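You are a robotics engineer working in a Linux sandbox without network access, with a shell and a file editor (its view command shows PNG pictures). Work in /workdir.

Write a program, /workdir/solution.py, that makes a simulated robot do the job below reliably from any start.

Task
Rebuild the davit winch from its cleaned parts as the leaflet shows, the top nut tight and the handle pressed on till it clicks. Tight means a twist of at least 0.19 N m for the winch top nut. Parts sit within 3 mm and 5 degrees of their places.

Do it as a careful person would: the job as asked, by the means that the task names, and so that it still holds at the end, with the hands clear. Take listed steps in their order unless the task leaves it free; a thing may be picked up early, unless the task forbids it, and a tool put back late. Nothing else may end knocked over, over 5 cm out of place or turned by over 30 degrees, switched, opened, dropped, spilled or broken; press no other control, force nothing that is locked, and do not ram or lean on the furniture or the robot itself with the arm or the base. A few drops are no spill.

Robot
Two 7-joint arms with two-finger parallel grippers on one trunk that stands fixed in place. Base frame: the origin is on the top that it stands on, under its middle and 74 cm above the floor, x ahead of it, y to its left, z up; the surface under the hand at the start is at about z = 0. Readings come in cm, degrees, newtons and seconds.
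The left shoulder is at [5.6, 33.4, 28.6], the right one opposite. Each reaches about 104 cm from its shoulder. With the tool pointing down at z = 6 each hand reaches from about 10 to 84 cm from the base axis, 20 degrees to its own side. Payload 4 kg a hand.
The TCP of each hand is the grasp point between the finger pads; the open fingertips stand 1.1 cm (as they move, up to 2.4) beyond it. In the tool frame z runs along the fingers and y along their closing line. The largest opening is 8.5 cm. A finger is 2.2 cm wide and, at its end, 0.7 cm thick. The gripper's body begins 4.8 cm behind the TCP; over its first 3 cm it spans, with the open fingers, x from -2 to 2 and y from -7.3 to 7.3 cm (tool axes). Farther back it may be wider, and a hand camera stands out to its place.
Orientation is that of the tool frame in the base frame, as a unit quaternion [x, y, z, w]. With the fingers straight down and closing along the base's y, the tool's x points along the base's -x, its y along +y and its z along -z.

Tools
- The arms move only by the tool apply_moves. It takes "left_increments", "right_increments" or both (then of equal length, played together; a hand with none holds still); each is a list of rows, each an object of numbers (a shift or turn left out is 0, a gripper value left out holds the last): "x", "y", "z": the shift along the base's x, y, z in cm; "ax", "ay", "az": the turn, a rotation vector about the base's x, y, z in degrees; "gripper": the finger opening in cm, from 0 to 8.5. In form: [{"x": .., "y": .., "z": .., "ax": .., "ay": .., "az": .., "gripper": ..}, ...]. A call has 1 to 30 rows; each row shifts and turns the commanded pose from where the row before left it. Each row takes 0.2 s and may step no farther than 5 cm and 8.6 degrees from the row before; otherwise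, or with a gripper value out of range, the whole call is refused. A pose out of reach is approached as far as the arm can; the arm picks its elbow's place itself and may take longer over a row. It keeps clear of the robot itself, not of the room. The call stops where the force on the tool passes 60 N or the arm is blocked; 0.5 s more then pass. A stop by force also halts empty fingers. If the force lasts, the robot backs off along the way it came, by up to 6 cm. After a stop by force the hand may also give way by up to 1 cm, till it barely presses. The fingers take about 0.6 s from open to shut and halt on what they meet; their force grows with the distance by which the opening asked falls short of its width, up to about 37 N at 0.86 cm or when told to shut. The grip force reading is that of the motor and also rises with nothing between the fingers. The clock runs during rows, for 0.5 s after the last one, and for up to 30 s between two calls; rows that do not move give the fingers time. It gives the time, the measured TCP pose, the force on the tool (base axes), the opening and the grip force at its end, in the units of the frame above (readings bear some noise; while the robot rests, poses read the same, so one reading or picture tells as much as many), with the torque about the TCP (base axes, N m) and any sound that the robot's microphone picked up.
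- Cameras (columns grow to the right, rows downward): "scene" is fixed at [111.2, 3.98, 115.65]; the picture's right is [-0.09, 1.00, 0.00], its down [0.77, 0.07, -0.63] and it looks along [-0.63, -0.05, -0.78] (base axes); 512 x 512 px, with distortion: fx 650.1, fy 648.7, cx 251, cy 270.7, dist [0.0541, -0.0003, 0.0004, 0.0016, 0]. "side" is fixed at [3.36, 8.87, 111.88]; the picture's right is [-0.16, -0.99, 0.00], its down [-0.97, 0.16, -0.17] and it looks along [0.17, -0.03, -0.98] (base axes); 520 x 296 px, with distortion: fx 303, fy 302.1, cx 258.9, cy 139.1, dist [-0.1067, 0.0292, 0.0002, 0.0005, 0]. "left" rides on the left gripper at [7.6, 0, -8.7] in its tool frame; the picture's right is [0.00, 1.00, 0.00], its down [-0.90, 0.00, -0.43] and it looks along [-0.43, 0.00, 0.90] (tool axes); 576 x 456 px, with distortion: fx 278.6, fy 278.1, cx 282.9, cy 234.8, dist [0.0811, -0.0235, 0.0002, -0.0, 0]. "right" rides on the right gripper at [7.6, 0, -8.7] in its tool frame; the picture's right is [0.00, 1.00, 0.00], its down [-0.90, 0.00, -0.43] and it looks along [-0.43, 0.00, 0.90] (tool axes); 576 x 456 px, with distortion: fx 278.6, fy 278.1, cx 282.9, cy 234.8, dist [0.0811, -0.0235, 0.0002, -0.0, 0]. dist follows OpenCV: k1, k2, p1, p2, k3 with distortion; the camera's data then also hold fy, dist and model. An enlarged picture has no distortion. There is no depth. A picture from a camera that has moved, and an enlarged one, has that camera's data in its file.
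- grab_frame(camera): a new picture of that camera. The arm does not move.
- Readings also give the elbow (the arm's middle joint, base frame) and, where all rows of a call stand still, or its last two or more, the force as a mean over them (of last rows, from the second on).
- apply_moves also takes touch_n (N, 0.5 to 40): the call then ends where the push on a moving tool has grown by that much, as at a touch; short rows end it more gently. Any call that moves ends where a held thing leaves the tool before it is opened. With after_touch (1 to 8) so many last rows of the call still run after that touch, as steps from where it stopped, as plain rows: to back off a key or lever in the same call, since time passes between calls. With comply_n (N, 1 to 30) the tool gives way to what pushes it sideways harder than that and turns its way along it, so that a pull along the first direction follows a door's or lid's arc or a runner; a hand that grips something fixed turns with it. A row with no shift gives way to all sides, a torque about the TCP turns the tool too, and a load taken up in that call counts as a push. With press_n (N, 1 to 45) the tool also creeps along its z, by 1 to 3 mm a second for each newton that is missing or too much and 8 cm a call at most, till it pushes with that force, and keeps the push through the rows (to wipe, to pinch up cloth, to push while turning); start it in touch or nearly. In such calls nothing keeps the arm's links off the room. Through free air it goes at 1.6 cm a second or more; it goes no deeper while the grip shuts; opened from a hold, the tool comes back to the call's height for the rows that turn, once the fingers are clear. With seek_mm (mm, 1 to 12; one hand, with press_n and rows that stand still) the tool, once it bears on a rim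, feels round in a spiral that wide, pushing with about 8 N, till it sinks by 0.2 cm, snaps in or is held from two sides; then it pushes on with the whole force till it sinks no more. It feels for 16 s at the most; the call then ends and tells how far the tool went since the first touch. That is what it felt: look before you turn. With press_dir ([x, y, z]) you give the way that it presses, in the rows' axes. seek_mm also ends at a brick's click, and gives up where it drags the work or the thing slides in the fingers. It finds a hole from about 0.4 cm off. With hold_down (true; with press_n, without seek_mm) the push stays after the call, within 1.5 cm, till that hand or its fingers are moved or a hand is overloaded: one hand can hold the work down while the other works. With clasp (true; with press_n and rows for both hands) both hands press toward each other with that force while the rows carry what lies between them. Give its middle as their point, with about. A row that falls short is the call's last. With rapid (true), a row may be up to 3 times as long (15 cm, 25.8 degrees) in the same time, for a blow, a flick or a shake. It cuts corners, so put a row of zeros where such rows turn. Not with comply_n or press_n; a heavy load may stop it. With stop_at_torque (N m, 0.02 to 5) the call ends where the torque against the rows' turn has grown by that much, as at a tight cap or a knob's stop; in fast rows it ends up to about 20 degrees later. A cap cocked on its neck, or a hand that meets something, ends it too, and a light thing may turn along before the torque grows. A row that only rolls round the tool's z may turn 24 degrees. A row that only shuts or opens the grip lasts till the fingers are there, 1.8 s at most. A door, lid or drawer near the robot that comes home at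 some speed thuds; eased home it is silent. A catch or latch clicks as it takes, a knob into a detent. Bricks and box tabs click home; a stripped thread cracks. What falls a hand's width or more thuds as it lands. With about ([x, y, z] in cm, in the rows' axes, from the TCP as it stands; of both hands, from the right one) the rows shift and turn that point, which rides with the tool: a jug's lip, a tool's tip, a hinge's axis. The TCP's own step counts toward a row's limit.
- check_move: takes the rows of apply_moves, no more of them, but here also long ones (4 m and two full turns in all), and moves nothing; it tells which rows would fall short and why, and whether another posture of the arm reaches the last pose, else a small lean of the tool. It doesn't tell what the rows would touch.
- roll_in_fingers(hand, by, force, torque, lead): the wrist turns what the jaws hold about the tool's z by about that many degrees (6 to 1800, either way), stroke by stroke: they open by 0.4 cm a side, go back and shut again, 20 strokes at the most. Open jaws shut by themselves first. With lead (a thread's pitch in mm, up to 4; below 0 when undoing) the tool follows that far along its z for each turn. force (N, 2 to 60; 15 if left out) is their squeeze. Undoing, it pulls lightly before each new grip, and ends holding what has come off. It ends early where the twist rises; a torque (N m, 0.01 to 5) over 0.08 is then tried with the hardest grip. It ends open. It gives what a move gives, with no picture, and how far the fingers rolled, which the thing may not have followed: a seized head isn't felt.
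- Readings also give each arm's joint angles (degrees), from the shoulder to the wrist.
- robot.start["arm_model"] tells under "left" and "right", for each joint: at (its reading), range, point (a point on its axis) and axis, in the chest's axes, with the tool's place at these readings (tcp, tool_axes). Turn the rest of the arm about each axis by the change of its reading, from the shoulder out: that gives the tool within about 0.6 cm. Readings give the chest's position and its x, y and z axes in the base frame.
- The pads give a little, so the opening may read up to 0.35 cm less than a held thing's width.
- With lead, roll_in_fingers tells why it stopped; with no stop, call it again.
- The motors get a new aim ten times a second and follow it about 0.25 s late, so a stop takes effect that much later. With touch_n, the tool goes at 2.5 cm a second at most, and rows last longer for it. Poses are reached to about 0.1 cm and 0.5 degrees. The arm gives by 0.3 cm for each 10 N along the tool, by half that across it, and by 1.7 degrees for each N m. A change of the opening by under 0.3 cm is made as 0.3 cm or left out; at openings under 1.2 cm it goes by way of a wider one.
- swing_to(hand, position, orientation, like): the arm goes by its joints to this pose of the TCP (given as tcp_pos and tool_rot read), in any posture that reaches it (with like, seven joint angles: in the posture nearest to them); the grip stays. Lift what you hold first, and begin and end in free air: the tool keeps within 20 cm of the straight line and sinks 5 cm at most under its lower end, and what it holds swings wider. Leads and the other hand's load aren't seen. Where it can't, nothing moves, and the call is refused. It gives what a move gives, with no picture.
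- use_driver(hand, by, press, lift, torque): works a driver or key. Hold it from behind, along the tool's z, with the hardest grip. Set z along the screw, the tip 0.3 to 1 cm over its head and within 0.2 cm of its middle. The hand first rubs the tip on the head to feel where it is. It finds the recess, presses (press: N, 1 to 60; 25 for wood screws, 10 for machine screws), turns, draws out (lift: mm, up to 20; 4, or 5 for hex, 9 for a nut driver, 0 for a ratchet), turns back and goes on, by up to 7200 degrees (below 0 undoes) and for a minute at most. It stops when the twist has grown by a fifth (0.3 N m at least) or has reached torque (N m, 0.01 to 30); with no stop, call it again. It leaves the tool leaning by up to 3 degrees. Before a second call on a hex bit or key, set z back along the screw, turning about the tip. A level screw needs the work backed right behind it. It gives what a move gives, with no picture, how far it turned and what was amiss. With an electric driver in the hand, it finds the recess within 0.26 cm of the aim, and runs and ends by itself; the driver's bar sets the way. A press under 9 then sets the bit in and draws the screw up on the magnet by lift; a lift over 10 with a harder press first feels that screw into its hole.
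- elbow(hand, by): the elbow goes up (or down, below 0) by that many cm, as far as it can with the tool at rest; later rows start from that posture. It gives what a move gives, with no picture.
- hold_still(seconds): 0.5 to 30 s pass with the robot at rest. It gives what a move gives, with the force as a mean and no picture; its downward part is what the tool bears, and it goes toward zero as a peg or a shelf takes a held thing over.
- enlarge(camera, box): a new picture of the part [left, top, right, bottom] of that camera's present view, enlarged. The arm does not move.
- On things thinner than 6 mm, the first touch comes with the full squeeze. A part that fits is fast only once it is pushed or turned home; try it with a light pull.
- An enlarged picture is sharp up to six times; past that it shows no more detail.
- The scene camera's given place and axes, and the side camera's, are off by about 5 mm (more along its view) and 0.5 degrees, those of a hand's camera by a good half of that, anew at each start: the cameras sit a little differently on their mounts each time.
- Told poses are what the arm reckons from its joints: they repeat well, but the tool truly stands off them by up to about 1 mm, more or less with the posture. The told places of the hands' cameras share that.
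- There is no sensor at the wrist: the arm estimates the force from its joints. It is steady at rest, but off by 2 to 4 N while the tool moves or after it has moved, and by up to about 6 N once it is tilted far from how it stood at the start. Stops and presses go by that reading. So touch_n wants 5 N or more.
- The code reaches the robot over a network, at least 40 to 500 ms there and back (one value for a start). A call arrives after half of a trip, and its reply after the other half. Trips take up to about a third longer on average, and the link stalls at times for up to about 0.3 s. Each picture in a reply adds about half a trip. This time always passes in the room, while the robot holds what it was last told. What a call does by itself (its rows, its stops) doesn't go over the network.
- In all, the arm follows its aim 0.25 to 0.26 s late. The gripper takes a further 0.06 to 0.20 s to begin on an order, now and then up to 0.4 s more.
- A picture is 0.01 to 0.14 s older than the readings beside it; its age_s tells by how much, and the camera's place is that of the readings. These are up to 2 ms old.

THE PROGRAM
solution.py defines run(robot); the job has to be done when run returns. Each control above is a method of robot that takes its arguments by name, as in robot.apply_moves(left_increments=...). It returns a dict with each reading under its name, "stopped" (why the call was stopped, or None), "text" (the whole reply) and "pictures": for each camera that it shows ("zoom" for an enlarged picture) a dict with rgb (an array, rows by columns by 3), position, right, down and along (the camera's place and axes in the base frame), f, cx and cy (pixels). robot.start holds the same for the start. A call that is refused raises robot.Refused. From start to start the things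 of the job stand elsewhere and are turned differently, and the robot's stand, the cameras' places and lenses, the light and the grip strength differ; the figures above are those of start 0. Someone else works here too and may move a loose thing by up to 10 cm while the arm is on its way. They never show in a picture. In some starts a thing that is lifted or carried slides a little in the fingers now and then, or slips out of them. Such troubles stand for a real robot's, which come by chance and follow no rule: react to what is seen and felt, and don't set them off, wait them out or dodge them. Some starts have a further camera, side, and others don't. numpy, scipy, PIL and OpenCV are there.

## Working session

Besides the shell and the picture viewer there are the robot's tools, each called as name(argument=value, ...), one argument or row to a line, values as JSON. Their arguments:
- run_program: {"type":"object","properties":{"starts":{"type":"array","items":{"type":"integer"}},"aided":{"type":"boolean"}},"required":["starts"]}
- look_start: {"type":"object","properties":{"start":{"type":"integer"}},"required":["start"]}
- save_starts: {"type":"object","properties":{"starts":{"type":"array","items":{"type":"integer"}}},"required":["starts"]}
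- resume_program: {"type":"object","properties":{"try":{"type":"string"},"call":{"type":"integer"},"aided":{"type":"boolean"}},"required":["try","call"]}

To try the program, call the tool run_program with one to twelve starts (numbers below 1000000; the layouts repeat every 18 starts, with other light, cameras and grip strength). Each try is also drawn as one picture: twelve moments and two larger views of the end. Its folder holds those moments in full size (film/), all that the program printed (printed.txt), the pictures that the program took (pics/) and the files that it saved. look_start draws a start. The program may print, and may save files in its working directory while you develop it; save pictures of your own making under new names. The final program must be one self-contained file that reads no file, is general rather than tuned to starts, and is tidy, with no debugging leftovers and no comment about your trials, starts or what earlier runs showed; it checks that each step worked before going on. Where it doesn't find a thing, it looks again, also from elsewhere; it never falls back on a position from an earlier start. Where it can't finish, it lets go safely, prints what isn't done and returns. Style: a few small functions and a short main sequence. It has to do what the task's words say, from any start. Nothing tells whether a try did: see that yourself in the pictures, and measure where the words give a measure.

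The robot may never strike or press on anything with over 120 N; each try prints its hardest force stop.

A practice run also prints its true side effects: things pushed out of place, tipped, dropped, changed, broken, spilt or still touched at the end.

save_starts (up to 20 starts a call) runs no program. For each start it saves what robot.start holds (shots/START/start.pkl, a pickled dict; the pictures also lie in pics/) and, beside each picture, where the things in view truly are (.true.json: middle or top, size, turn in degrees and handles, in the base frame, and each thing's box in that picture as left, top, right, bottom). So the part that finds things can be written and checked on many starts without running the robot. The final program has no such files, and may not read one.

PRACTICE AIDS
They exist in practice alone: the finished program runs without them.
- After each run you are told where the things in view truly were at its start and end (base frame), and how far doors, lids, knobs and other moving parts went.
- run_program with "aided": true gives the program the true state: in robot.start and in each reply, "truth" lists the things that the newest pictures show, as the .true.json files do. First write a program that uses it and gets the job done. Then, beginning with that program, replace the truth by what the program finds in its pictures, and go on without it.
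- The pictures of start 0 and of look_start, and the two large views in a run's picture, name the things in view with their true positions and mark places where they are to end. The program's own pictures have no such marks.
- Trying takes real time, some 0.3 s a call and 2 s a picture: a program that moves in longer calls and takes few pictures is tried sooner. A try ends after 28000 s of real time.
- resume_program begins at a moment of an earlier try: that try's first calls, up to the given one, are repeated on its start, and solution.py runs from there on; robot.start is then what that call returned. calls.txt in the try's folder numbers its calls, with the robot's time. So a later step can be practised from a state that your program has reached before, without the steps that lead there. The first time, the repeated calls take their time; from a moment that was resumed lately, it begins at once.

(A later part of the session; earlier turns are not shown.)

```bash
cd /workdir && cat src/30_views.py src/40_arms.py
```

```text
# ---------------------------------------------------------------- pictures

MARGIN = 185


def grain(colours):
    """The edges of an image as complex numbers: twice their normal's angle, and a size that tends to 1."""
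    slope = cv2.Sobel(colours, -1, 0, 1) / 4 + 1j * cv2.Sobel(colours, -1, 1, 0) / 4
    floor = 6 + 0.08 * colours.mean(2)
    return (slope ** 2).sum(2) / ((abs(slope) ** 2).sum(2) + floor ** 2)


class View:
    """A hand camera's enlarged picture round a point, with the shapes that stand in its way."""

    def __init__(self, arm, picture, point):
        self.arm, self.point = arm, np.array(point, float)
        self.image = cv2.GaussianBlur(picture["rgb"].astype(np.float32), (0, 0), 0.8)
        self.size = np.array(self.image.shape[1::-1])
        self.focal, self.centre = picture["f"], np.array([picture["cx"], picture["cy"]])
        self.told = shift(*picture["position"])
        axes = np.array([picture["right"], picture["down"], picture["along"]])
        self.told[:3, :3] = Rotation.from_matrix(axes.T).as_matrix()
        fingers = Shape([solid for spans in finger_boxes(arm.opening) for solid in box(*spans)], spacing=5)
        self.screens = [(fingers, arm.pose)]
        self.cover([])

    @property
    def camera(self):
        return self.told @ self.arm.mount

    @property
    def eye(self):
        return self.camera[:3, 3]

    def project(self, points):
        local = apply(inv(self.camera), points)
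        return local[..., :2] / local[..., 2:].clip(1) * self.focal + self.centre

    def ground(self, pixel, z):
        """The point at that height which a pixel shows."""
        ray = self.camera[:3, :3] @ np.r_[(pixel - self.centre) / self.focal, 1]
        return self.eye + ray * (z - self.eye[2]) / min(ray[2], -0.1)

    def pixel(self, point):
        """The size of a pixel at that point."""
        return apply(inv(self.camera), point)[2] / self.focal

    def shows(self, points):
        pixels = self.project(points)
        seen = ((pixels > 3) & (pixels < self.size - 4)).all(1)
        for shape, pose in self.screens:
            seen &= ~shape.hides(apply(inv(pose), points), apply(inv(pose), self.eye))
        return seen

    def sample(self, pixels):
        return cv2.remap(self.image, pixels.astype(np.float32), None, cv2.INTER_LINEAR, borderMode=cv2.BORDER_REPLICATE)

    def screen(self, things, points):
        """Allow for those of the placed shapes that hide some of these points."""
        self.screens += [(shape, pose) for shape, pose in things
                         if shape.hides(apply(inv(pose), points), apply(inv(pose), self.eye)).any()]

    def cover(self, things, decks=True):
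        """Leave these placed shapes out of all searching; of decks, which may bear a part, perhaps only the outline."""
        free = np.ones(self.size[::-1], np.uint8)
        for shape, pose in things:
            for solid in shape.solids:
                loops, size = self.project(apply(pose, solid)).astype(np.int32), np.ptp(np.vstack(solid), axis=0)
                if decks or size[1] < 8 or size[2] > 1:
                    cv2.fillConvexPoly(free, cv2.convexHull(np.vstack(loops)), 0)
                else:
                    cv2.polylines(free, loops, True, 0)
        self.free, self.maps = cv2.erode(free, np.ones((9, 9)), borderValue=0), {}

    @cached_property
    def cell(self):
        return np.clip(1.5 * self.pixel(self.point), 0.06, 0.15)

    @cached_property
    def grid(self):
        """The x and y of the cells of a map that covers the picture."""
        corners = np.array([self.ground(self.size * corner, self.point[2])[:2] for corner in product((0, 1), repeat=2)])
        middle, cell = self.point[:2], self.cell
        low, high = np.maximum(corners.min(0), middle - 250 * cell), np.minimum(corners.max(0), middle + 250 * cell)
        return np.stack(np.meshgrid(*map(np.arange, low, high, (cell, cell)), indexing="ij"), axis=2)

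    def edge_map(self, z, slant):
        """How clearly an edge runs at that slant through each cell, if it lies at that height."""
        if z not in self.maps:
            pixels = self.project(np.dstack([self.grid, np.full(self.grid.shape[:2], z)]))
            free = cv2.remap(self.free, pixels.astype(np.float32), None, cv2.INTER_NEAREST)
            self.maps[z] = free * grain(cv2.GaussianBlur(self.sample(pixels), (0, 0), 0.5))
        if (z, slant) not in self.maps:
            match = (-self.maps[z] * np.exp(-2j * np.radians(slant))).real.clip(0).astype(np.float32) ** 2
            self.maps[z, slant] = np.pad(cv2.GaussianBlur(match, (0, 0), 0.6), MARGIN)
        return self.maps[z, slant]

    def edges_near(self, points, directions, spread):
        """Across each projected edge: its normal, the nearest step in colour, and how clear that is."""
        pixels = self.project(points)
        along = self.project(points + 0.01 * directions) - pixels
        along /= norm(along, axis=1)[:, None] + 1e-9
        across = along[:, ::-1] * (1, -1)
        offsets = np.arange(-np.ceil(3 * spread) - 2, np.ceil(3 * spread) + 2.1, 0.5)
        line = pixels[:, None] + offsets[:, None] * across[:, None]
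        left, middle, right = (self.sample(line + k * along[:, None]) for k in (-1, 0, 1))
        colours = (left + middle + right) / 3
        steps = norm(colours[:, 4:] - colours[:, :-4], axis=2)
        before, step, after = steps[:, :-2], steps[:, 1:-1], steps[:, 2:]
        peak = (step > before) & (step >= after)
        places = offsets[3:-3] + 0.25 * peak * (before - after) / np.minimum(before + after - 2 * step, -1e-6)
        floor = np.hypot(5 + 0.06 * colours.mean(2), 1.5 * norm(left - right, axis=2))[:, 3:-3]
        clear = peak * step ** 2 / (step ** 2 + floor ** 2) * np.exp(-0.5 * (places / spread) ** 2)
        best = np.arange(len(points)), clear.argmax(1)
        return across, pixels + across * places[best][:, None], clear[best]


def visible_edges(view, shape, pose):
    """The shape's edges in the picture, in its own frame, and their share of all its edges."""
    points, directions, weights = shape.edges(apply(inv(pose), view.eye))
    seen = view.shows(apply(pose, points))
    return points[seen], directions[seen], weights[seen], weights[seen].sum() / weights.sum()


def support(view, shape, pose):
    """How well the picture bears out the shape's edges in all directions, from 0 to 1, and their length."""
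    points, directions, weights, share = visible_edges(view, shape, pose)
    if share < 0.1:
        return 0.0, 0.0
    spread = max(1.0, 0.025 / view.pixel(pose[:3, 3]))
    across, _, clear = view.edges_near(apply(pose, points), directions @ pose[:3, :3].T, spread)
    mean = np.average(clear, weights=weights)
    bias = abs(np.average((clear - mean) * (across @ (1, 1j)) ** 2, weights=weights))
    return (mean - bias) * min(1, share / 0.4), weights.sum()


def fit(view, shape, guess, slack, reach=0.15):
    """The pose that lays the shape's edges on the picture's.

    Slack tells how far off the guess may be sideways, in height, in lean and in yaw,
    and reach how far from it the edges are looked for.
    """
    pose, slack = guess, np.array(slack, float)[[0, 0, 1, 2, 2, 3]]
    widest = max(2.0, reach / view.pixel(guess[:3, 3]))
    for number, spread in enumerate(np.geomspace(widest, 1.0, 7)):
        if number % 3 == 0:
            points, directions, weights, share = visible_edges(view, shape, pose)
        if share < 0.1:
            break
        across, targets, clear = view.edges_near(apply(pose, points), directions @ pose[:3, :3].T, spread)
        for _ in range(3):
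            misses = [((view.project(apply(nudge(pose, step), points)) - targets) * across).sum(1)
                      for step in np.vstack([np.zeros(6), 1e-3 * np.eye(6)])]
            slopes = (np.array(misses[1:]) - misses[0]) / 1e-3
            trust = 7 * weights * clear / (spread ** 2 + 4 * misses[0] ** 2)
            normal = (slopes * trust) @ slopes.T + np.diag(slack ** -2)
            pull = (slopes * trust) @ misses[0] + difference(guess, pose) / slack ** 2
            pose = nudge(pose, -np.linalg.solve(normal, pull))
    return pose


def edge_scores(view, shape, pose, eye, window):
    """How well the shape's edges, as they look from the eye, match the picture with the shape on each cell of the window."""
    points, directions, weights = shape.edges(apply(inv(pose), eye))
    picks = np.searchsorted(np.cumsum(weights), (np.arange(100) + 0.5) / 100 * weights.sum())
    points, directions = apply(pose, points[picks]), directions[picks] @ pose[:3, :3].T
    rays, levels = (eye - points) / (eye - points)[:, 2:], np.round(points[:, 2:] / 0.4) * 0.4
    slants = np.round(np.angle((directions - rays * directions[:, 2:]) @ (1, 1j, 0), deg=True) / 15).astype(int) % 12
    steps = np.round((points + rays * (levels - points[:, 2:]))[:, :2] / view.cell).astype(int) + MARGIN
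    sums = np.zeros((12, *view.grid[window].shape[:2]), np.float32)
    for (i, j), z, slant in zip(steps, levels[:, 0], slants):
        sums[slant] += view.edge_map(z, 15 * slant)[i:, j:][window]
    turns = np.exp(2j * np.radians(np.arange(0, 180, 15))).astype(np.complex64)
    return (sums.sum(0) - abs(np.tensordot(turns - turns[slants].mean(), sums, 1))) / 100


def search(view, shape, rest, period, level, near=None):
    """The two likeliest poses, after their scores, of a shape that rests in this way on that level, perhaps near a point."""
    corners = apply(rest, shape.corners)
    low, high = corners.min(0), corners.max(0)
    rest = shift(*-(low + high)[:2] / 2, level - low[2]) @ rest
    eye, middle, radius = ((0, 0, 300), (0, 0), 999) if near is None else (view.eye - near * (1, 1, 0), near[:2], 2 + shape.size[0] / 5)
    cells = np.nonzero(abs(view.grid - middle).max(2) < radius)
    window, found, best = tuple(slice(index.min(initial=999), index.max(initial=-1) + 1) for index in cells), [], []
    for yaw in np.arange(0, period or 1, min(period / 3 or 1, 10, 500 * view.cell / norm((high - low)[:2]))) if len(cells[0]) else []:
        scores = edge_scores(view, shape, turn(z=yaw) @ rest, eye, window)
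        peaks = np.argwhere((scores >= cv2.dilate(scores, np.ones((19, 19)))) & (scores > 0.5 * scores.max()))
        found += [(scores[i, j], view.grid[window][i, j], yaw) for i, j in peaks]
    for score, place, yaw in sorted(found, key=itemgetter(0), reverse=True):
        if len(best) < 2 and all(norm(place - other[1]) > 1 or abs(wrap(yaw - other[2])) > 25 for other in best):
            best.append((score, place, yaw))
    return [(score, shift(*place) @ turn(z=yaw) @ rest) for score, place, yaw in best]


def busiest(view):
    """The pixel round which the most edges run in all directions, and their share of its surroundings."""
    edges = grain(view.image)
    edges *= abs(edges) ** 2 * view.free
    spread = 0.8 / view.pixel(view.point)
    total, real, imaginary = (cv2.GaussianBlur(part, (0, 0), spread) for part in (abs(edges), edges.real, edges.imag))
    _, share, _, pixel = cv2.minMaxLoc((total - np.hypot(real, imaginary)) * view.free)
    return np.array(pixel), share


# ---------------------------------------------------------------- arms

CAMERA = np.array([7.6, 0, -8.7])
CAMERA_AXES = np.array([[0, 1, 0], [-0.903, 0, -0.43], [-0.43, 0, 0.903]])
CARRY, CARRY_OVER_HANDLE = 22.0, 29.0


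@dataclass
class Load:
    """A part in the hand: its pose there, its width between the pads, and the tool's pose when it was taken."""
    part: Part
    pose: np.ndarray
    width: float
    origin: np.ndarray


class Arm:
    """One arm with its gripper and camera."""

    def __init__(self, robot, name):
        self.robot, self.name, self.side = robot, name, 1 if name == "left" else -1
        model = robot.start["arm_model"][name]
        joints = np.array(model["point"]) + robot.start["chest position"]
        self.shoulder = np.r_[joints[0, :2], joints[1, 2]]
        self.links = norm(joints[3] - joints[1]), norm(joints[5] - joints[3])
        self.wrist = norm(np.subtract(model["tcp"], model["point"][5]))
        self.lens = robot.start["pictures"][name]
        self.mount, self.aim, self.load, self.clicked, self.carry = np.eye(4), np.eye(4), None, False, CARRY
        self.open_air = np.array([35, 16 * self.side, 50])
        self.read(robot.start)

    def read(self, reply):
        self.reply = reply
        self.pose = shift(*reply[self.name + "_tcp_pos"])
        self.pose[:3, :3] = Rotation.from_quat(reply[self.name + "_tool_rot"]).as_matrix()
        self.opening = reply[self.name + "_opening"]
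        self.force = np.array(reply[self.name + "_contact_force"])
        self.joints = np.array(reply[self.name + "_joint angles"])

    def posture(self, *tools):
        """The strain of the easiest elbow place for all these tool poses, and the first one's joints."""
        upper, fore = self.links
        swivels = np.radians(np.arange(-60, 61, 15))[:, None]
        strain, sets = abs(swivels[:, 0]) * 0.5, []
        for tool in tools:
            span = tool[:3, 3] - self.wrist * tool[:3, 2] - self.shoulder
            length = norm(span)
            if not upper - fore < length < upper + fore:
                return np.inf, None
            bend = np.degrees(np.arccos((length ** 2 - upper ** 2 - fore ** 2) / (2 * upper * fore)))
            rise = np.arccos((upper ** 2 + length ** 2 - fore ** 2) / (2 * upper * length))
            ahead = span / length
            up = np.array([0, 0, 1]) - ahead[2] * ahead + (1e-6, 0, 0)
            out = (np.cos(swivels) * up + np.sin(swivels) * np.cross(up, ahead)) / norm(up)
            axis, bone = np.cross(out, ahead), np.cos(rise) * ahead + np.sin(rise) * out
            frame = np.stack([np.cross(axis, bone), axis, bone], axis=2)
            hand = (frame @ turn(y=bend)[:3, :3]).transpose(0, 2, 1) @ (tool @ turn(z=180))[:3, :3]
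            joints = np.c_[euler(frame, 2, 90), np.full(len(frame), bend), euler(hand, 0, 125)]
            joints *= (-self.side, 1, self.side, 1, self.side, 1, self.side)
            room = np.array([175, 126, 175, 145, 175, 117, 175]) - abs(joints)
            room[:, 3] = 2 * np.minimum(room[:, 3], bend - 15)
            jump = abs(joints - sets[0]).max(1) if sets else 0
            strain = strain + (np.maximum(0, 1 - room / 30) ** 2).sum(1) * 2 + np.maximum(0, 1 - abs(joints[:, 5]) / 25)
            strain[(room.min(1) < 4) | (jump > 150)] = np.inf
            sets.append(joints)
        return strain.min(), sets[0][strain.argmin()]

    def rows(self, poses, step):
        rows, start = [], self.pose
        for pose in poses:
            way = difference(start, pose)
            count = int(max(norm(way[:3]) / step, norm(way[3:]) / 8.4)) + 1
            rows += [dict(zip(("x", "y", "z", "ax", "ay", "az"), (way / count).tolist()))] * count
            start = pose
        return rows

    def play(self, rows, **options):
        self.read(self.robot.apply_moves(**{self.name + "_increments": rows}, **options))
        log('    play', self.name, len(rows), options, self.reply['t'], self.pose[:3, 3], self.force, self.opening, self.reply['stopped'], self.reply.get('heard', ''))  # DEV
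        self.clicked |= any(sound in self.reply.get("heard", "") for sound in ("snap", "click"))
        if self.load and (self.opening < 0.5 or "left the tool" in (self.reply["stopped"] or "")):
            raise Lost(f"the {self.load.part.kind.name} is not in the fingers")

    def move(self, *poses, step=4.5, **options):
        """Go straight through the poses; tell whether the last one was reached."""
        rows = self.rows(poses, step)
        for first in range(0, len(rows), 30):
            self.play(rows[first:first + 30], **options)
            if self.reply["stopped"]:
                return False
        miss = difference(self.pose, poses[-1])
        return norm(miss[:3]) < 0.7 and norm(miss[3:]) < 2.5

    def settle(self, pose):
        """Go to a pose close by as exactly as the arm can."""
        for _ in range(4):
            self.move(pose, step=1.5)
            miss = difference(self.pose, pose)
            if norm(miss[:2]) < 0.05 and norm(miss[3:]) < 0.5:
                break

    def grip(self, opening):
        self.play([{"gripper": min(float(opening), 8.5)}])

    def raised(self, tool, more=0):
        """The pose lifted until the hand and its load clear all that stands on the tray."""
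        hanging = self.load.pose[2, 3] if self.load else 0
        return at_height(tool, max(tool[2, 3], self.carry + more + max(0, hanging - 3)))

    def rise(self, more=0):
        if self.raised(self.pose, more)[2, 3] > self.pose[2, 3] + 1:
            self.move(self.raised(self.pose, more))

    def wound_yaw(self, tool, last_joint):
        """The tool's yaw, counted in the turn that this angle of the last joint stands for."""
        span = tool[:2, 3] - self.wrist * tool[:2, 2] - self.shoulder[:2]
        rough = np.degrees(np.arctan2(span[1], span[0])) + self.side * (180 - last_joint)
        return rough + wrap(yaw_of(tool) - rough)

    def route(self, goal, joints):
        """Poses from here to the goal: up, across and down. Long turns are made upright, in the open."""
        yaws = self.wound_yaw(self.pose, self.joints[6]), self.wound_yaw(goal, joints[6])
        start, end = self.raised(self.pose), self.raised(goal)
        if norm(difference(self.pose, goal)[[0, 1, 3, 4, 5]] * (10, 10, 1, 1, 1)) < 25:
            return [at_height(self.pose, max(self.pose[2, 3], goal[2, 3])), goal]
        if abs(yaws[1] - yaws[0]) < 50:
            return [start, end, goal]
        places = [self.open_air + np.clip(tool[:3, 3] - self.open_air, (-9, -28, -28), (9, 28, 0)) for tool in (start, end)]
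        turning = np.linspace(*np.c_[places, yaws], int(abs(yaws[1] - yaws[0]) / 40) + 2)
        return [start, *[shift(x, y, z) @ pointing(yaw, 0) for x, y, z, yaw in turning], end, goal]

    def swing(self, goal, joints):
        """Go by the joints to a pose in free air; tell whether the arm found a way."""
        try:
            self.read(self.robot.swing_to(hand=self.name, position=goal[:3, 3].tolist(), like=joints.tolist(),
                                          orientation=Rotation.from_matrix(goal[:3, :3]).as_quat().tolist()))
        except self.robot.Refused:
            return False
        return True

    def unwind(self):
        """Go out into the open, and there into an easy posture."""
        easy = shift(*self.open_air) @ pointing(150 * self.side, 0)
        self.move(shift(*self.open_air) @ pointing(yaw_of(self.pose), 0))
        self.swing(easy, self.posture(easy)[1])
        log('UNWIND', self.name, self.joints)  # DEV

    def travel(self, goal, *onward):
        """Go to a pose above the work, in a posture from which the onward poses can be reached."""
        self.aim = (goal, *onward)[-1]
        strain, joints = self.posture(goal, *onward)
        for _ in range(2 if strain < np.inf else 0):
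            if self.move(*self.route(goal, joints)) and self.can_follow(*onward):
                return
            log('SWING', self.name, goal[:3, 3], self.joints, joints)  # DEV
            if self.reply["stopped"]:
                break
            self.rise(6)
            if not self.swing(self.raised(goal, 6), joints):
                self.unwind()
            elif self.move(goal) and self.can_follow(*onward):
                return
            else:
                break
        raise Trouble("the arm does not get there")

    def park(self):
        spot = shift(20, 78 * self.side, 36) @ pointing(180 * self.side, 0)
        if norm(difference(self.pose, spot)) > 5:
            self.travel(spot)

    def can_follow(self, *poses):
        return not poses or "fall short" not in self.robot.check_move(
            **{self.name + "_increments": self.rows(poses, 30)[:30]})["text"]

    def rest(self):
        self.read(self.robot.hold_still(seconds=0.5))

    def look(self, point, width):
        """An enlarged picture of about that width around the point."""
        x, y, depth = CAMERA_AXES @ (apply(inv(self.pose), point) - CAMERA)
        lens, ray = self.lens, np.array([x, y]) / depth
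        stretch = 1 + lens["dist"][0] * (ray @ ray) + lens["dist"][1] * (ray @ ray) ** 2
        size = np.array(lens["rgb"].shape[1::-1], float)
        half = size / 2 * np.clip(width / depth * lens["f"] / size[0], 1 / 6, 1)
        middle = np.clip(ray * stretch * lens["f"] + (lens["cx"], lens["cy"]), half, size - half)
        reply = self.robot.enlarge(camera=self.name, box=[*(middle - half).tolist(), *(middle + half).tolist()])
        return View(self, reply["pictures"]["zoom"], point)


def euler(frames, which, limit):
    """Angles about z, y and z, on the branch that keeps one of them within the limit."""
    angles = np.degrees(np.c_[np.arctan2(frames[:, 1, 2], frames[:, 0, 2]), np.arccos(frames[:, 2, 2].clip(-1, 1)),
                              np.arctan2(frames[:, 2, 1], -frames[:, 2, 0])])
    return np.where(abs(angles[:, [which]]) > limit, wrap(angles * (1, -1, 1) + (180, 0, 180)), angles)


def viewpoint(point, distance, yaw, tilt, inward=5):
    """The tool pose that shows the point at that distance, so many degrees inward of the tool's z."""
    tool = pointing(yaw, tilt)
    ray = np.array([-np.sin(np.radians(inward)), 0, np.cos(np.radians(inward))])
    return shift(*(point - tool[:3, :3] @ (CAMERA + distance * ray))) @ tool
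```

```bash
cd /workdir && cat src/45_bench.py src/48_find.py src/50_plan.py
```

```text
# ---------------------------------------------------------------- the bench

TRAY_TOP, LIKELY, SURE = 1.2, 0.4, 0.5
TRAY_RIM = Shape([solid for side in (1, -1) for solid in box((16.6 * side, 17.4 * side), (-40, 40), (-1.2, 0.6))
                  + box((-17.4, 17.4), (39.15 * side, 40 * side), (-1.2, 0.6))], spacing=0.3)
PLATE_STAND = Shape(rod((1.7, 0), (1.7, 0.9), at=(10, -32)) + rod((0.6, 0.9), (0.6, 2), at=(10, -32)))
LEAFLET = Shape([solid for z in range(0, 30, 3) for solid in box((0, 0.1), (-21, 21), (z, z + 3))], plain=True,
                marks=[np.array([(0, -21, 0), (0, 21, 0), (0, 21, 29.7), (0, -21, 29.7)])], spacing=0.5)
POST = Shape(rod(*[(4.8, z) for z in range(0, 34, 3)], sides=24), spacing=1)


class Bench:
    """The arms, and all that is known of the things on the table."""

    def __init__(self, robot):
        self.robot, self.arms = robot, [Arm(robot, "left"), Arm(robot, "right")]
        self.arm, self.base, self.leaflet, self.step, self.parts, self.failures = None, None, None, STEPS[0], [], []
        self.posts = [(POST, np.eye(4))] + [(POST, shift(*arm.shoulder[:2])) for arm in self.arms]

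    def floor(self, points):
        """The height on which a part rests at these points: the next seat, the pedestal, the plate's stand, the tray or the table."""
        x, y, _ = apply(inv(self.base), points).T
        (seat_x, seat_y, seat_z), radius = self.step.seat[:3, 3], np.hypot(x, y)
        levels = [(np.hypot(x - seat_x, y - seat_y) < 0.9, TRAY_TOP + seat_z), ((radius < 4.49) & (seat_z > 3.5), 5.05),
                  (radius < 5.46, 3.17), (np.maximum(abs(x), abs(y)) < 7.5, 2.03),
                  (np.hypot(x - 10, y + 32) < 1.7, 2.1), ((abs(x) < 17) & (abs(y) < 39.6), TRAY_TOP)]
        return np.select(*zip(*levels), 0.0)[()]

    def things(self, without=None):
        """The shapes and poses of everything but that part."""
        return [(PEDESTAL.shape, self.base), (TRAY_RIM, self.base), (LEAFLET, self.leaflet), *self.posts,
                *[(part.kind.shape, part.pose) for part in self.parts if part is not without]]

    def cloud(self, without):
        return np.vstack([apply(pose, shape.cloud) for shape, pose in self.things(without) + [(PLATE_STAND, self.base)]])

    def has_room(self, part):
        """Whether the part can be there: on the table, not through the tray's rim and not under the leaflet."""
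        x, y, _ = apply(inv(self.leaflet), part.middle)
        return (abs(part.middle[1] - self.base[1, 3]) < 52 and (x < -2 or abs(y) > 22)
                and not part.kind.shape.encloses(apply(inv(part.pose) @ self.base, TRAY_RIM.cloud)))

    def loose(self, kind):
        return sorted((part for part in self.parts if part.kind is kind and not part.seated), key=lambda part: -part.support)

    def lacks(self, kind):
        return sum(step.kind is kind for step in STEPS) > sum(part.kind is kind and part.support > SURE for part in self.parts)

    def add(self, part):
        """Note a part, in the stead of any that was thought to fill the same space."""
        space = cKDTree(apply(part.pose, part.kind.shape.cloud))
        self.parts = [part] + [other for other in self.parts
                               if other.seated or space.query(apply(other.pose, other.kind.shape.cloud))[0].mean() > 0.8]

    def use(self, arm):
        """Move the other arm out of this one's way."""
        if arm is not self.arm:
            self.arms[arm is self.arms[0]].park()
            self.arm = arm
        return arm


# ---------------------------------------------------------------- finding

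def spot_pedestal(view):
    """The pedestal's pose in this picture alone."""
    shape = PEDESTAL.shape
    for _, guess in search(view, shape, np.eye(4), 90, TRAY_TOP):
        pose = fit(view, shape, guess, (1, 1, 2, 3), 0.3)
        pose = max((pose @ turn(z=yaw) for yaw in range(0, 360, 90)), key=lambda pose: support(view, shape, pose))
        log('pedestal', difference(np.eye(4), pose), support(view, shape, pose))  # DEV
        if support(view, shape, pose)[0] > LIKELY:
            return pose
    raise Trouble("the pedestal is not to be seen")


def calibrate(bench, arm):
    """Work out from three views of the pedestal where it stands, and how this camera sits on its hand."""
    middle, views = bench.base[:3, 3] + (0, 0, 5), []
    for yaw, tilt in (90, 30), (180, 0), (270, 0):
        bench.use(arm).travel(viewpoint(middle, 29, yaw * arm.side, tilt, 22))
        arm.rest()
        views.append(arm.look(middle, 22))
    poses = [spot_pedestal(view) for view in views]
    marks = [(6, 0, 1), (-6, 0, 1), (0, 6, 1), (0, -6, 1), (0, 0, 15)]
    pixels = [view.project(apply(pose, marks)) for view, pose in zip(views, poses)]

    def misses(values):
        arm.mount = nudge(np.eye(4), values[:6])
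        bench.base = shift(*values[6:8], TRAY_TOP) @ turn(z=values[8])
        return np.r_[np.ravel([view.project(apply(bench.base, marks)) for view in views]) - np.ravel(pixels), values[:6]]

    if abs(misses(least_squares(misses, np.r_[np.zeros(6), poses[0][:2, 3], yaw_of(poses[0])]).x)).max() > 4:
        raise Trouble("the views of the pedestal disagree")
    log('calib', arm.name, difference(np.eye(4), arm.mount), difference(np.eye(4), bench.base))  # DEV


def find_leaflet(bench, view):
    """Note where the leaflet stands behind the tray, so as to keep clear of it."""
    poses = [fit(view, LEAFLET, bench.base @ shift(18.55, y, -TRAY_TOP) @ turn(y=27), (1, 0.05, 1, 2), 0.7)
             for y in np.arange(-25, 25, 1.0)]
    bench.leaflet = max(poses, key=lambda pose: support(view, LEAFLET, pose))
    log('leaflet', bench.leaflet[:3, 3], np.sort([support(view, LEAFLET, pose)[0] for pose in poses])[-8:])  # DEV


def get_bearings(bench):
    """Find the pedestal and the leaflet, and calibrate both cameras."""
    arm = bench.use(bench.arms[1])
    for y, yaw in (0, -180), (-15, -150), (15, -210), (0, -120):
        try:
            point = np.array([42, y, TRAY_TOP])
            arm.travel(viewpoint(point, 45, yaw, 5))
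            wide = arm.look(point, 75)
            bench.base = spot_pedestal(arm.look(point - (7, 0, 0), 50))
            calibrate(bench, arm)
            calibrate(bench, bench.arms[0])
            return find_leaflet(bench, wide)
        except Trouble:
            bench.use(arm)
    raise Trouble("the pedestal was not found")


def sighting(view, kind, guess, slack, reach, trust=1.0):
    """The part fitted near the guess, after the length of edge that it explains."""
    pose = fit(view, kind.shape, guess, slack, reach)
    quality, length = support(view, kind.shape, pose)
    return (trust * quality - 0.2) * length, Part(kind, pose, trust * quality)


def foot_gap(bench, kind, pose):
    """How far the part's lowest point is above what is under it."""
    corners = apply(pose, kind.shape.corners)
    foot = corners[corners[:, 2] < corners[:, 2].min() + 0.03].mean(0)
    return foot[2] - bench.floor(foot)


def grounded(bench, view, kind, pose):
    """The pose moved along the line of sight until the part rests on what is under it."""
    middle = apply(pose, kind.shape.middle)
    return shift(*view.ground(view.project(middle), middle[2] - foot_gap(bench, kind, pose)) - middle) @ pose


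def leaning(bench, view, part, others):
    """Sightings of the part as leaning on one of the other things, or as lying on top of one."""
    kind, found = part.kind, []
    for axis in np.array([(0, 0), (1, 0), (-1, 0), (0, 1), (0, -1)]) * min(16, 90 / kind.shape.size[0]):
        tipped = shift(*part.middle) @ turn(*axis) @ shift(*-part.middle) @ part.pose
        evidence, free = sighting(view, kind, tipped, (1, 0.5, 15, 10), 0.25, 0.75)
        found += [(evidence, free)] * int(foot_gap(bench, kind, free.pose) > 0.2)
        pose = grounded(bench, view, kind, free.pose)
        propped = others.query(apply(pose, kind.shape.cloud))[0].min() < 0.4
        found.append(sighting(view, kind, pose, (1, 0.03, 15, 10), 0.1, 0.9 if propped else 0.75))
    return found


def likeliest(view, kinds, level, near=None):
    """The likeliest parts on that level, in each way in which they can rest; the best one first."""
    guesses = [Part(kind, pose, score) for kind in kinds for rest, period in kind.rests
               for score, pose in search(view, kind.shape, rest, period, level, near)]
    return sorted(guesses, key=lambda guess: -guess.support)


def identify(bench, view, kinds, known=None):
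    """The part of these kinds that best explains the picture round its point, or None."""
    point, things = view.point, bench.things(known)
    dump(bench, 'identify', point=point, kinds=[k.name for k in kinds], known=bench.parts.index(known) if known else None)  # DEV
    view.cover(things, decks=False)
    view.screen(things, circle(1.5, point[2] + 0.5, point, 12))
    starts = [(guess.kind, grounded(bench, view, guess.kind, guess.pose)) for guess in likeliest(view, kinds, bench.floor(point), point)]
    starts += [(known.kind, known.pose)] if known else []
    found = sorted((sighting(view, kind, pose, (1, 0.02, 0.3, 10), 0.2) for kind, pose in starts), key=itemgetter(0))[-3:]
    others = cKDTree(bench.cloud(known))
    found += [sight for _, part in found for sight in leaning(bench, view, part, others)]
    _, part = max((sight for sight in found if bench.has_room(sight[1])), key=itemgetter(0), default=(0, None))
    log_found(bench, view, point, found[:3], found[3:], part)  # DEV
    expected = part and known and norm(part.middle - known.middle) < 0.6
    return part if part and part.support > LIKELY - 0.1 * bool(expected) else None


def look_again(bench, arm, part):
    """Bring the part's pose up to date from close by."""
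    seen = identify(bench, arm.look(part.middle, max(part.kind.shape.size) + 6), [part.kind], part)
    if not seen:
        bench.parts.remove(part)
        raise Trouble(f"the {part.kind.name} is not where it should be")
    part.pose, part.support = seen.pose, max(part.support, seen.support)


def scan(bench, arm, view, effort):
    """Bring what is known of the loose parts in this picture up to date. With more effort, fainter signs count."""
    def examine(point, kinds, width):
        part = identify(bench, arm.look(point, width), kinds)
        if part:
            bench.add(part)

    least, tried = 0.1 * 0.8 ** min(effort, 4), []
    for part in [part for part in bench.parts if not part.seated and view.shows(part.middle[None])[0]]:
        if sighting(view, part.kind, part.pose, (0.2, 0.1, 1, 5), 0.1)[1].support < (0.25 if part.support > SURE else LIKELY):
            bench.parts.remove(part)
    for kind in filter(bench.lacks, BIG_KINDS):
        view.cover(bench.things(), decks=not effort)
        for guess in likeliest(view, [kind], TRAY_TOP)[:1 + bool(effort)]:
            if guess.support > 1.5 * least and bench.lacks(kind):
                examine(guess.middle, [kind], max(kind.shape.size) + 8)
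    while len(tried) < 14 and any(map(bench.lacks, SMALL_KINDS)):
        view.cover(bench.things() + tried, decks=not effort)
        pixel, share = busiest(view)
        if share < least:
            break
        point = view.ground(pixel, TRAY_TOP + 1)
        examine(view.ground(pixel, bench.floor(point) + 1), SMALL_KINDS, 11)
        tried.append((SMALL_GEAR.shape, shift(*point[:2], TRAY_TOP)))


def survey(bench, wanted, near, effort=0):
    """Look over the table, beginning near that point, until no part of the wanted kinds is lacking.

    With more effort the views come from other sides, and take in the table behind the arms.
    """
    cells = [(apply(bench.base, (x, y, 0)), (180, 130, 230)[effort % 3], tilt)
             for x, tilt in ((9, 5), (-15, -10)) for y in (31, 0, -31)]
    cells += [(arm.shoulder * (0.5, 1, 0), 90, 35) for arm in bench.arms if effort]
    for point, yaw, tilt in sorted(cells, key=lambda cell: norm(cell[0] - near)):
        if not any(map(bench.lacks, wanted)):
            break
        across = point[1] - bench.base[1, 3]
        arm = bench.use(bench.arm if abs(across) < 15 else bench.arms[int(across < 0)])
        arm.travel(viewpoint(point, 40, yaw * arm.side, tilt))
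        arm.rest()
        scan(bench, arm, arm.look(point, 41 + 10 * (effort > 1)), effort)


# ---------------------------------------------------------------- planning

PLAY, STEEPEST, HOVER = 0.75, 63, shift(z=6)


@dataclass
class Hold:
    """A way to hold a part: one of its equal poses, the tool's pose, the width between the pads, and a cost."""
    pose: np.ndarray
    tool: np.ndarray
    width: float
    cost: float


@dataclass
class Plan:
    cost: float
    arm: Arm
    part: Part
    hold: Hold
    goal: np.ndarray
    direct: bool = False

    @property
    def grasp(self):
        return inv(self.hold.pose) @ self.hold.tool


def pads_at(point, width, tilt):
    """The tilted tool that has the lowest point of its pads at this point when they hold that width."""
    return shift(*point) @ pointing(0, tilt) @ shift(1.1 * np.sign(tilt), 0, -finger_reach(width))


def firm_holds(kind, pose):
    """The ways to hold a standing part for fitting it."""
    x, y, z = kind.grip
    yaws = kind.yaws or np.arange(0, 360, kind.period if 0 < kind.period < 30 else 15)
    return [Hold(pose, pose @ shift(x, y) @ turn(z=yaw) @ pads_at((back, 0, z), kind.width, tilt), kind.width, tilt / 120 + back)
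            for yaw, tilt, back in product(yaws, kind.tilts, (0, 0.3))]


def righting_holds(kind, pose, floor):
    """The ways to hold a lying part so that it can be stood up. The handle is held by its knob."""
    point, width = ((15, 0, 3.5), 2.52) if kind is HANDLE else (np.subtract(kind.grip, (0, 0, 0.15)), kind.width)
    depth = min(0.4, apply(pose, (*point[:2], kind.shape.middle[2]))[2] - floor - 0.53)
    poses = [pose] if kind is HANDLE else [pose, pose @ shift(z=kind.shape.size[2]) @ turn(x=180)]
    return [Hold(pose, pose @ shift(*point - depth * pose[2, :3]) @ turn(z=np.angle(pose[2, :2] @ (1, 1j), deg=True))
                 @ pads_at((0, 0, 0), width, 80), width, 0) for pose in poses]


def rough_holds(kind, pose, floor):
    """The ways to pinch a part just as it lies, good enough to carry it."""
    core = apply(pose, np.vstack(kind.core[0]) if kind.core else kind.shape.corners)
    holds = []
    for yaw in range(0, 360, 15):
        x, y, z = apply(turn(z=-yaw), core).T
        width = np.ptp(y)
        starts, ends = np.array([(x[side].min(), x[side].max()) for side in (y < y.min() + 0.08, y > y.max() - 0.08)]).T
        skew = max(0, starts.max() - ends.min()) / width
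        for tilt, offset, depth in product((0, 10, -10, 20, -20, 35), (0, -0.5, 0.5, -0.85, 0.85), (0.45, 0.2 if lean_of(pose) > 45 else -0.1)):
            height = max((z.min() + z.max()) / 2 - depth, floor + 0.2)
            tips = shift((starts.max() + ends.min()) / 2 + offset, y.min() + width / 2, height) @ pointing(0, tilt)
            cost = 5 * skew + abs(tilt) / 60 + 2 * offset ** 2 - depth
            holds += [Hold(pose, turn(z=yaw) @ tips @ shift(z=-finger_reach(width)), width, cost)] * int(skew < 0.5)
    return holds


def equal_poses(kind, pose):
    return [pose @ turn(z=yaw) for yaw in np.arange(0, 360, kind.period or 15)]


def placing(kind, target, grasp):
    """The tool's pose that sets a part on the target; one that is held from its side comes down on an edge."""
    tool = target @ grasp
    if 180 - lean_of(tool) < STEEPEST:
        return tool
    tool = shift(*tool[:3, 3]) @ pointing(yaw_of(tool), STEEPEST)
    return shift(z=target[2, 3] - apply(tool @ inv(grasp), kind.shape.corners)[:, 2].min()) @ tool


class Planner:
    """Works out how one part can be moved among all the other things."""

    def __init__(self, bench, part):
        self.bench, self.part, self.kind = bench, part, part.kind
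        self.cloud, self.efforts = bench.cloud(part), {}
        step = next((step for step in STEPS[STEPS.index(bench.step):] if step.kind is part.kind), bench.step)
        self.goal = bench.base @ shift(z=step.short) @ step.seat

    def crowding(self, tool, grasp, width):
        """How near the hand comes to things while its fingers close on that width; infinite if it hits them."""
        spans = np.sort([*finger_boxes(width), *finger_boxes(width + PLAY), *HAND_BOXES], axis=2)
        fingers = np.arange(len(spans)) < len(spans) - len(HAND_BOXES)
        corners = apply(tool, [corner for span in spans for corner in product(*span)])
        heights = (corners[:, 2] - self.bench.floor(corners)).reshape(-1, 8).min(1)
        own = apply(inv(grasp), self.kind.shape.cloud)
        near = np.vstack([apply(inv(tool), self.cloud), own[abs(own[:, 1]) > width / 2 + 0.3]])
        near = near[((near > spans[..., 0].min(0) - 2) & (near < spans[..., 1].max(0) + 2)).all(1), None]
        outside = np.maximum(spans[..., 0] - near, near - spans[..., 1]).clip(0)
        gaps = np.minimum(np.sqrt((outside ** 2).sum(2).min(0, initial=99)), heights + 0.1)
        tight, close = gaps[fingers].min(), gaps[~fingers].min()
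        if tight < 0.1 or close < 0.4:
            return np.inf
        return 4 * max(0, 1 - tight / 0.6) ** 2 + 3 * max(0, 1 - close / 2) ** 2

    def effort(self, arm, tool, hold):
        key = arm, *tool.round(2).ravel()
        if key not in self.efforts:
            strain = arm.posture(tool, at_height(tool, max(arm.carry, tool[2, 3] + 8)))[0]
            failures = sum(other is arm and norm(difference(tool, failed) * (5, 5, 5, 1, 1, 1)) < 20 for other, failed in self.bench.failures)
            strain += (0, 3, 6, np.inf)[min(failures, 3)]
            self.efforts[key] = strain + (strain < np.inf and self.crowding(tool, inv(hold.pose) @ hold.tool, hold.width))
        return self.efforts[key]

    def easiest(self, holds, targets):
        """The easiest plan with one of these holds that ends on one of the targets, or None."""
        picks = [(self.effort(arm, hold.tool, hold) + hold.cost + 0.5 * (arm is not self.bench.arm)
                  + min(1, norm(difference(arm.pose, HOVER @ hold.tool)) / 30), arm, hold)
                 for arm, hold in product(self.bench.arms, holds if targets else [])]
        best = Plan(np.inf, None, self.part, None, None)
        for cost, arm, hold in sorted(picks, key=lambda pick: pick[0]):
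            grasp = inv(hold.pose) @ hold.tool
            for target in targets * int(cost < best.cost):
                place = placing(self.kind, target, grasp)
                total = cost + self.effort(arm, place, hold) + abs(wrap(yaw_of(place) - yaw_of(hold.tool))) / 360
                if total < best.cost:
                    best = Plan(total, arm, self.part, hold, place @ inv(grasp))
        return best if best.arm else None

    def to_seat(self, pose):
        """A plan that takes the part from that pose straight to its seat, or None."""
        return self.easiest(firm_holds(self.kind, pose) if lean_of(pose) < 45 else [], equal_poses(self.kind, self.goal))

    def aside(self):
        """A plan that stands the part on a free place from which it can be fitted, or at least lays it there."""
        kind, pose, middle = self.kind, self.part.pose, self.part.middle
        floor, others = self.bench.floor(middle), cKDTree(self.cloud[:, :2])
        spots = [self.bench.base @ shift(x, y) for x in range(-10, 13, 2) for y in range(-32, 33, 2)]
        spots.sort(key=lambda spot: 0.04 * norm(spot[:3, 3] - middle) - min(7, others.query(spot[:2, 3])[0]))
        lying = shift(*-middle[:2], -apply(pose, kind.shape.corners)[:, 2].min()) @ pose
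        ways = [(righting_holds(kind, pose, floor), shift(*-kind.shape.middle[:2]))] * int(lean_of(pose) > 45)
        for (holds, rest), spot in product(ways + [(rough_holds(kind, pose, floor), lying)], spots[:60:10]):
            targets = [spot @ turn(z=yaw) @ rest for yaw in range(0, 360, 30)]
            targets = [target for target in targets if others.query(apply(target, kind.shape.cloud)[:, :2])[0].min() > 1.2]
            if lean_of(rest) < 45:
                onward = [self.to_seat(target) for target in targets[:12 if kind.yaws else 1]]
                targets = [target for target, plan in zip(targets, onward * 12) if plan]
            plan = self.easiest(holds, targets)
            if plan:
                return plan
        return None


def choose(bench):
    """The best plan for the next part: straight to its seat, or else aside, or else a neighbour out of its way."""
    kind = bench.step.kind
    parts = bench.loose(kind)
    neighbours = [other for other in bench.parts if not other.seated and other.kind is not kind
                  and any(norm(other.middle - part.middle) < 6 + other.kind.width / 2 for part in parts)]
    for group, direct in (parts, True), (parts, False), (neighbours, False):
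        planners = [Planner(bench, part) for part in group]
        plans = [plan for plan in (each.to_seat(each.part.pose) if direct else each.aside() for each in planners) if plan]
        if plans:
            return replace(min(plans, key=lambda plan: plan.cost + 5 * (plan.part.support < SURE)), direct=direct)
    bench.parts = [part for part in bench.parts if part not in parts]
    raise Trouble(f"no {kind.name} is within reach")
```

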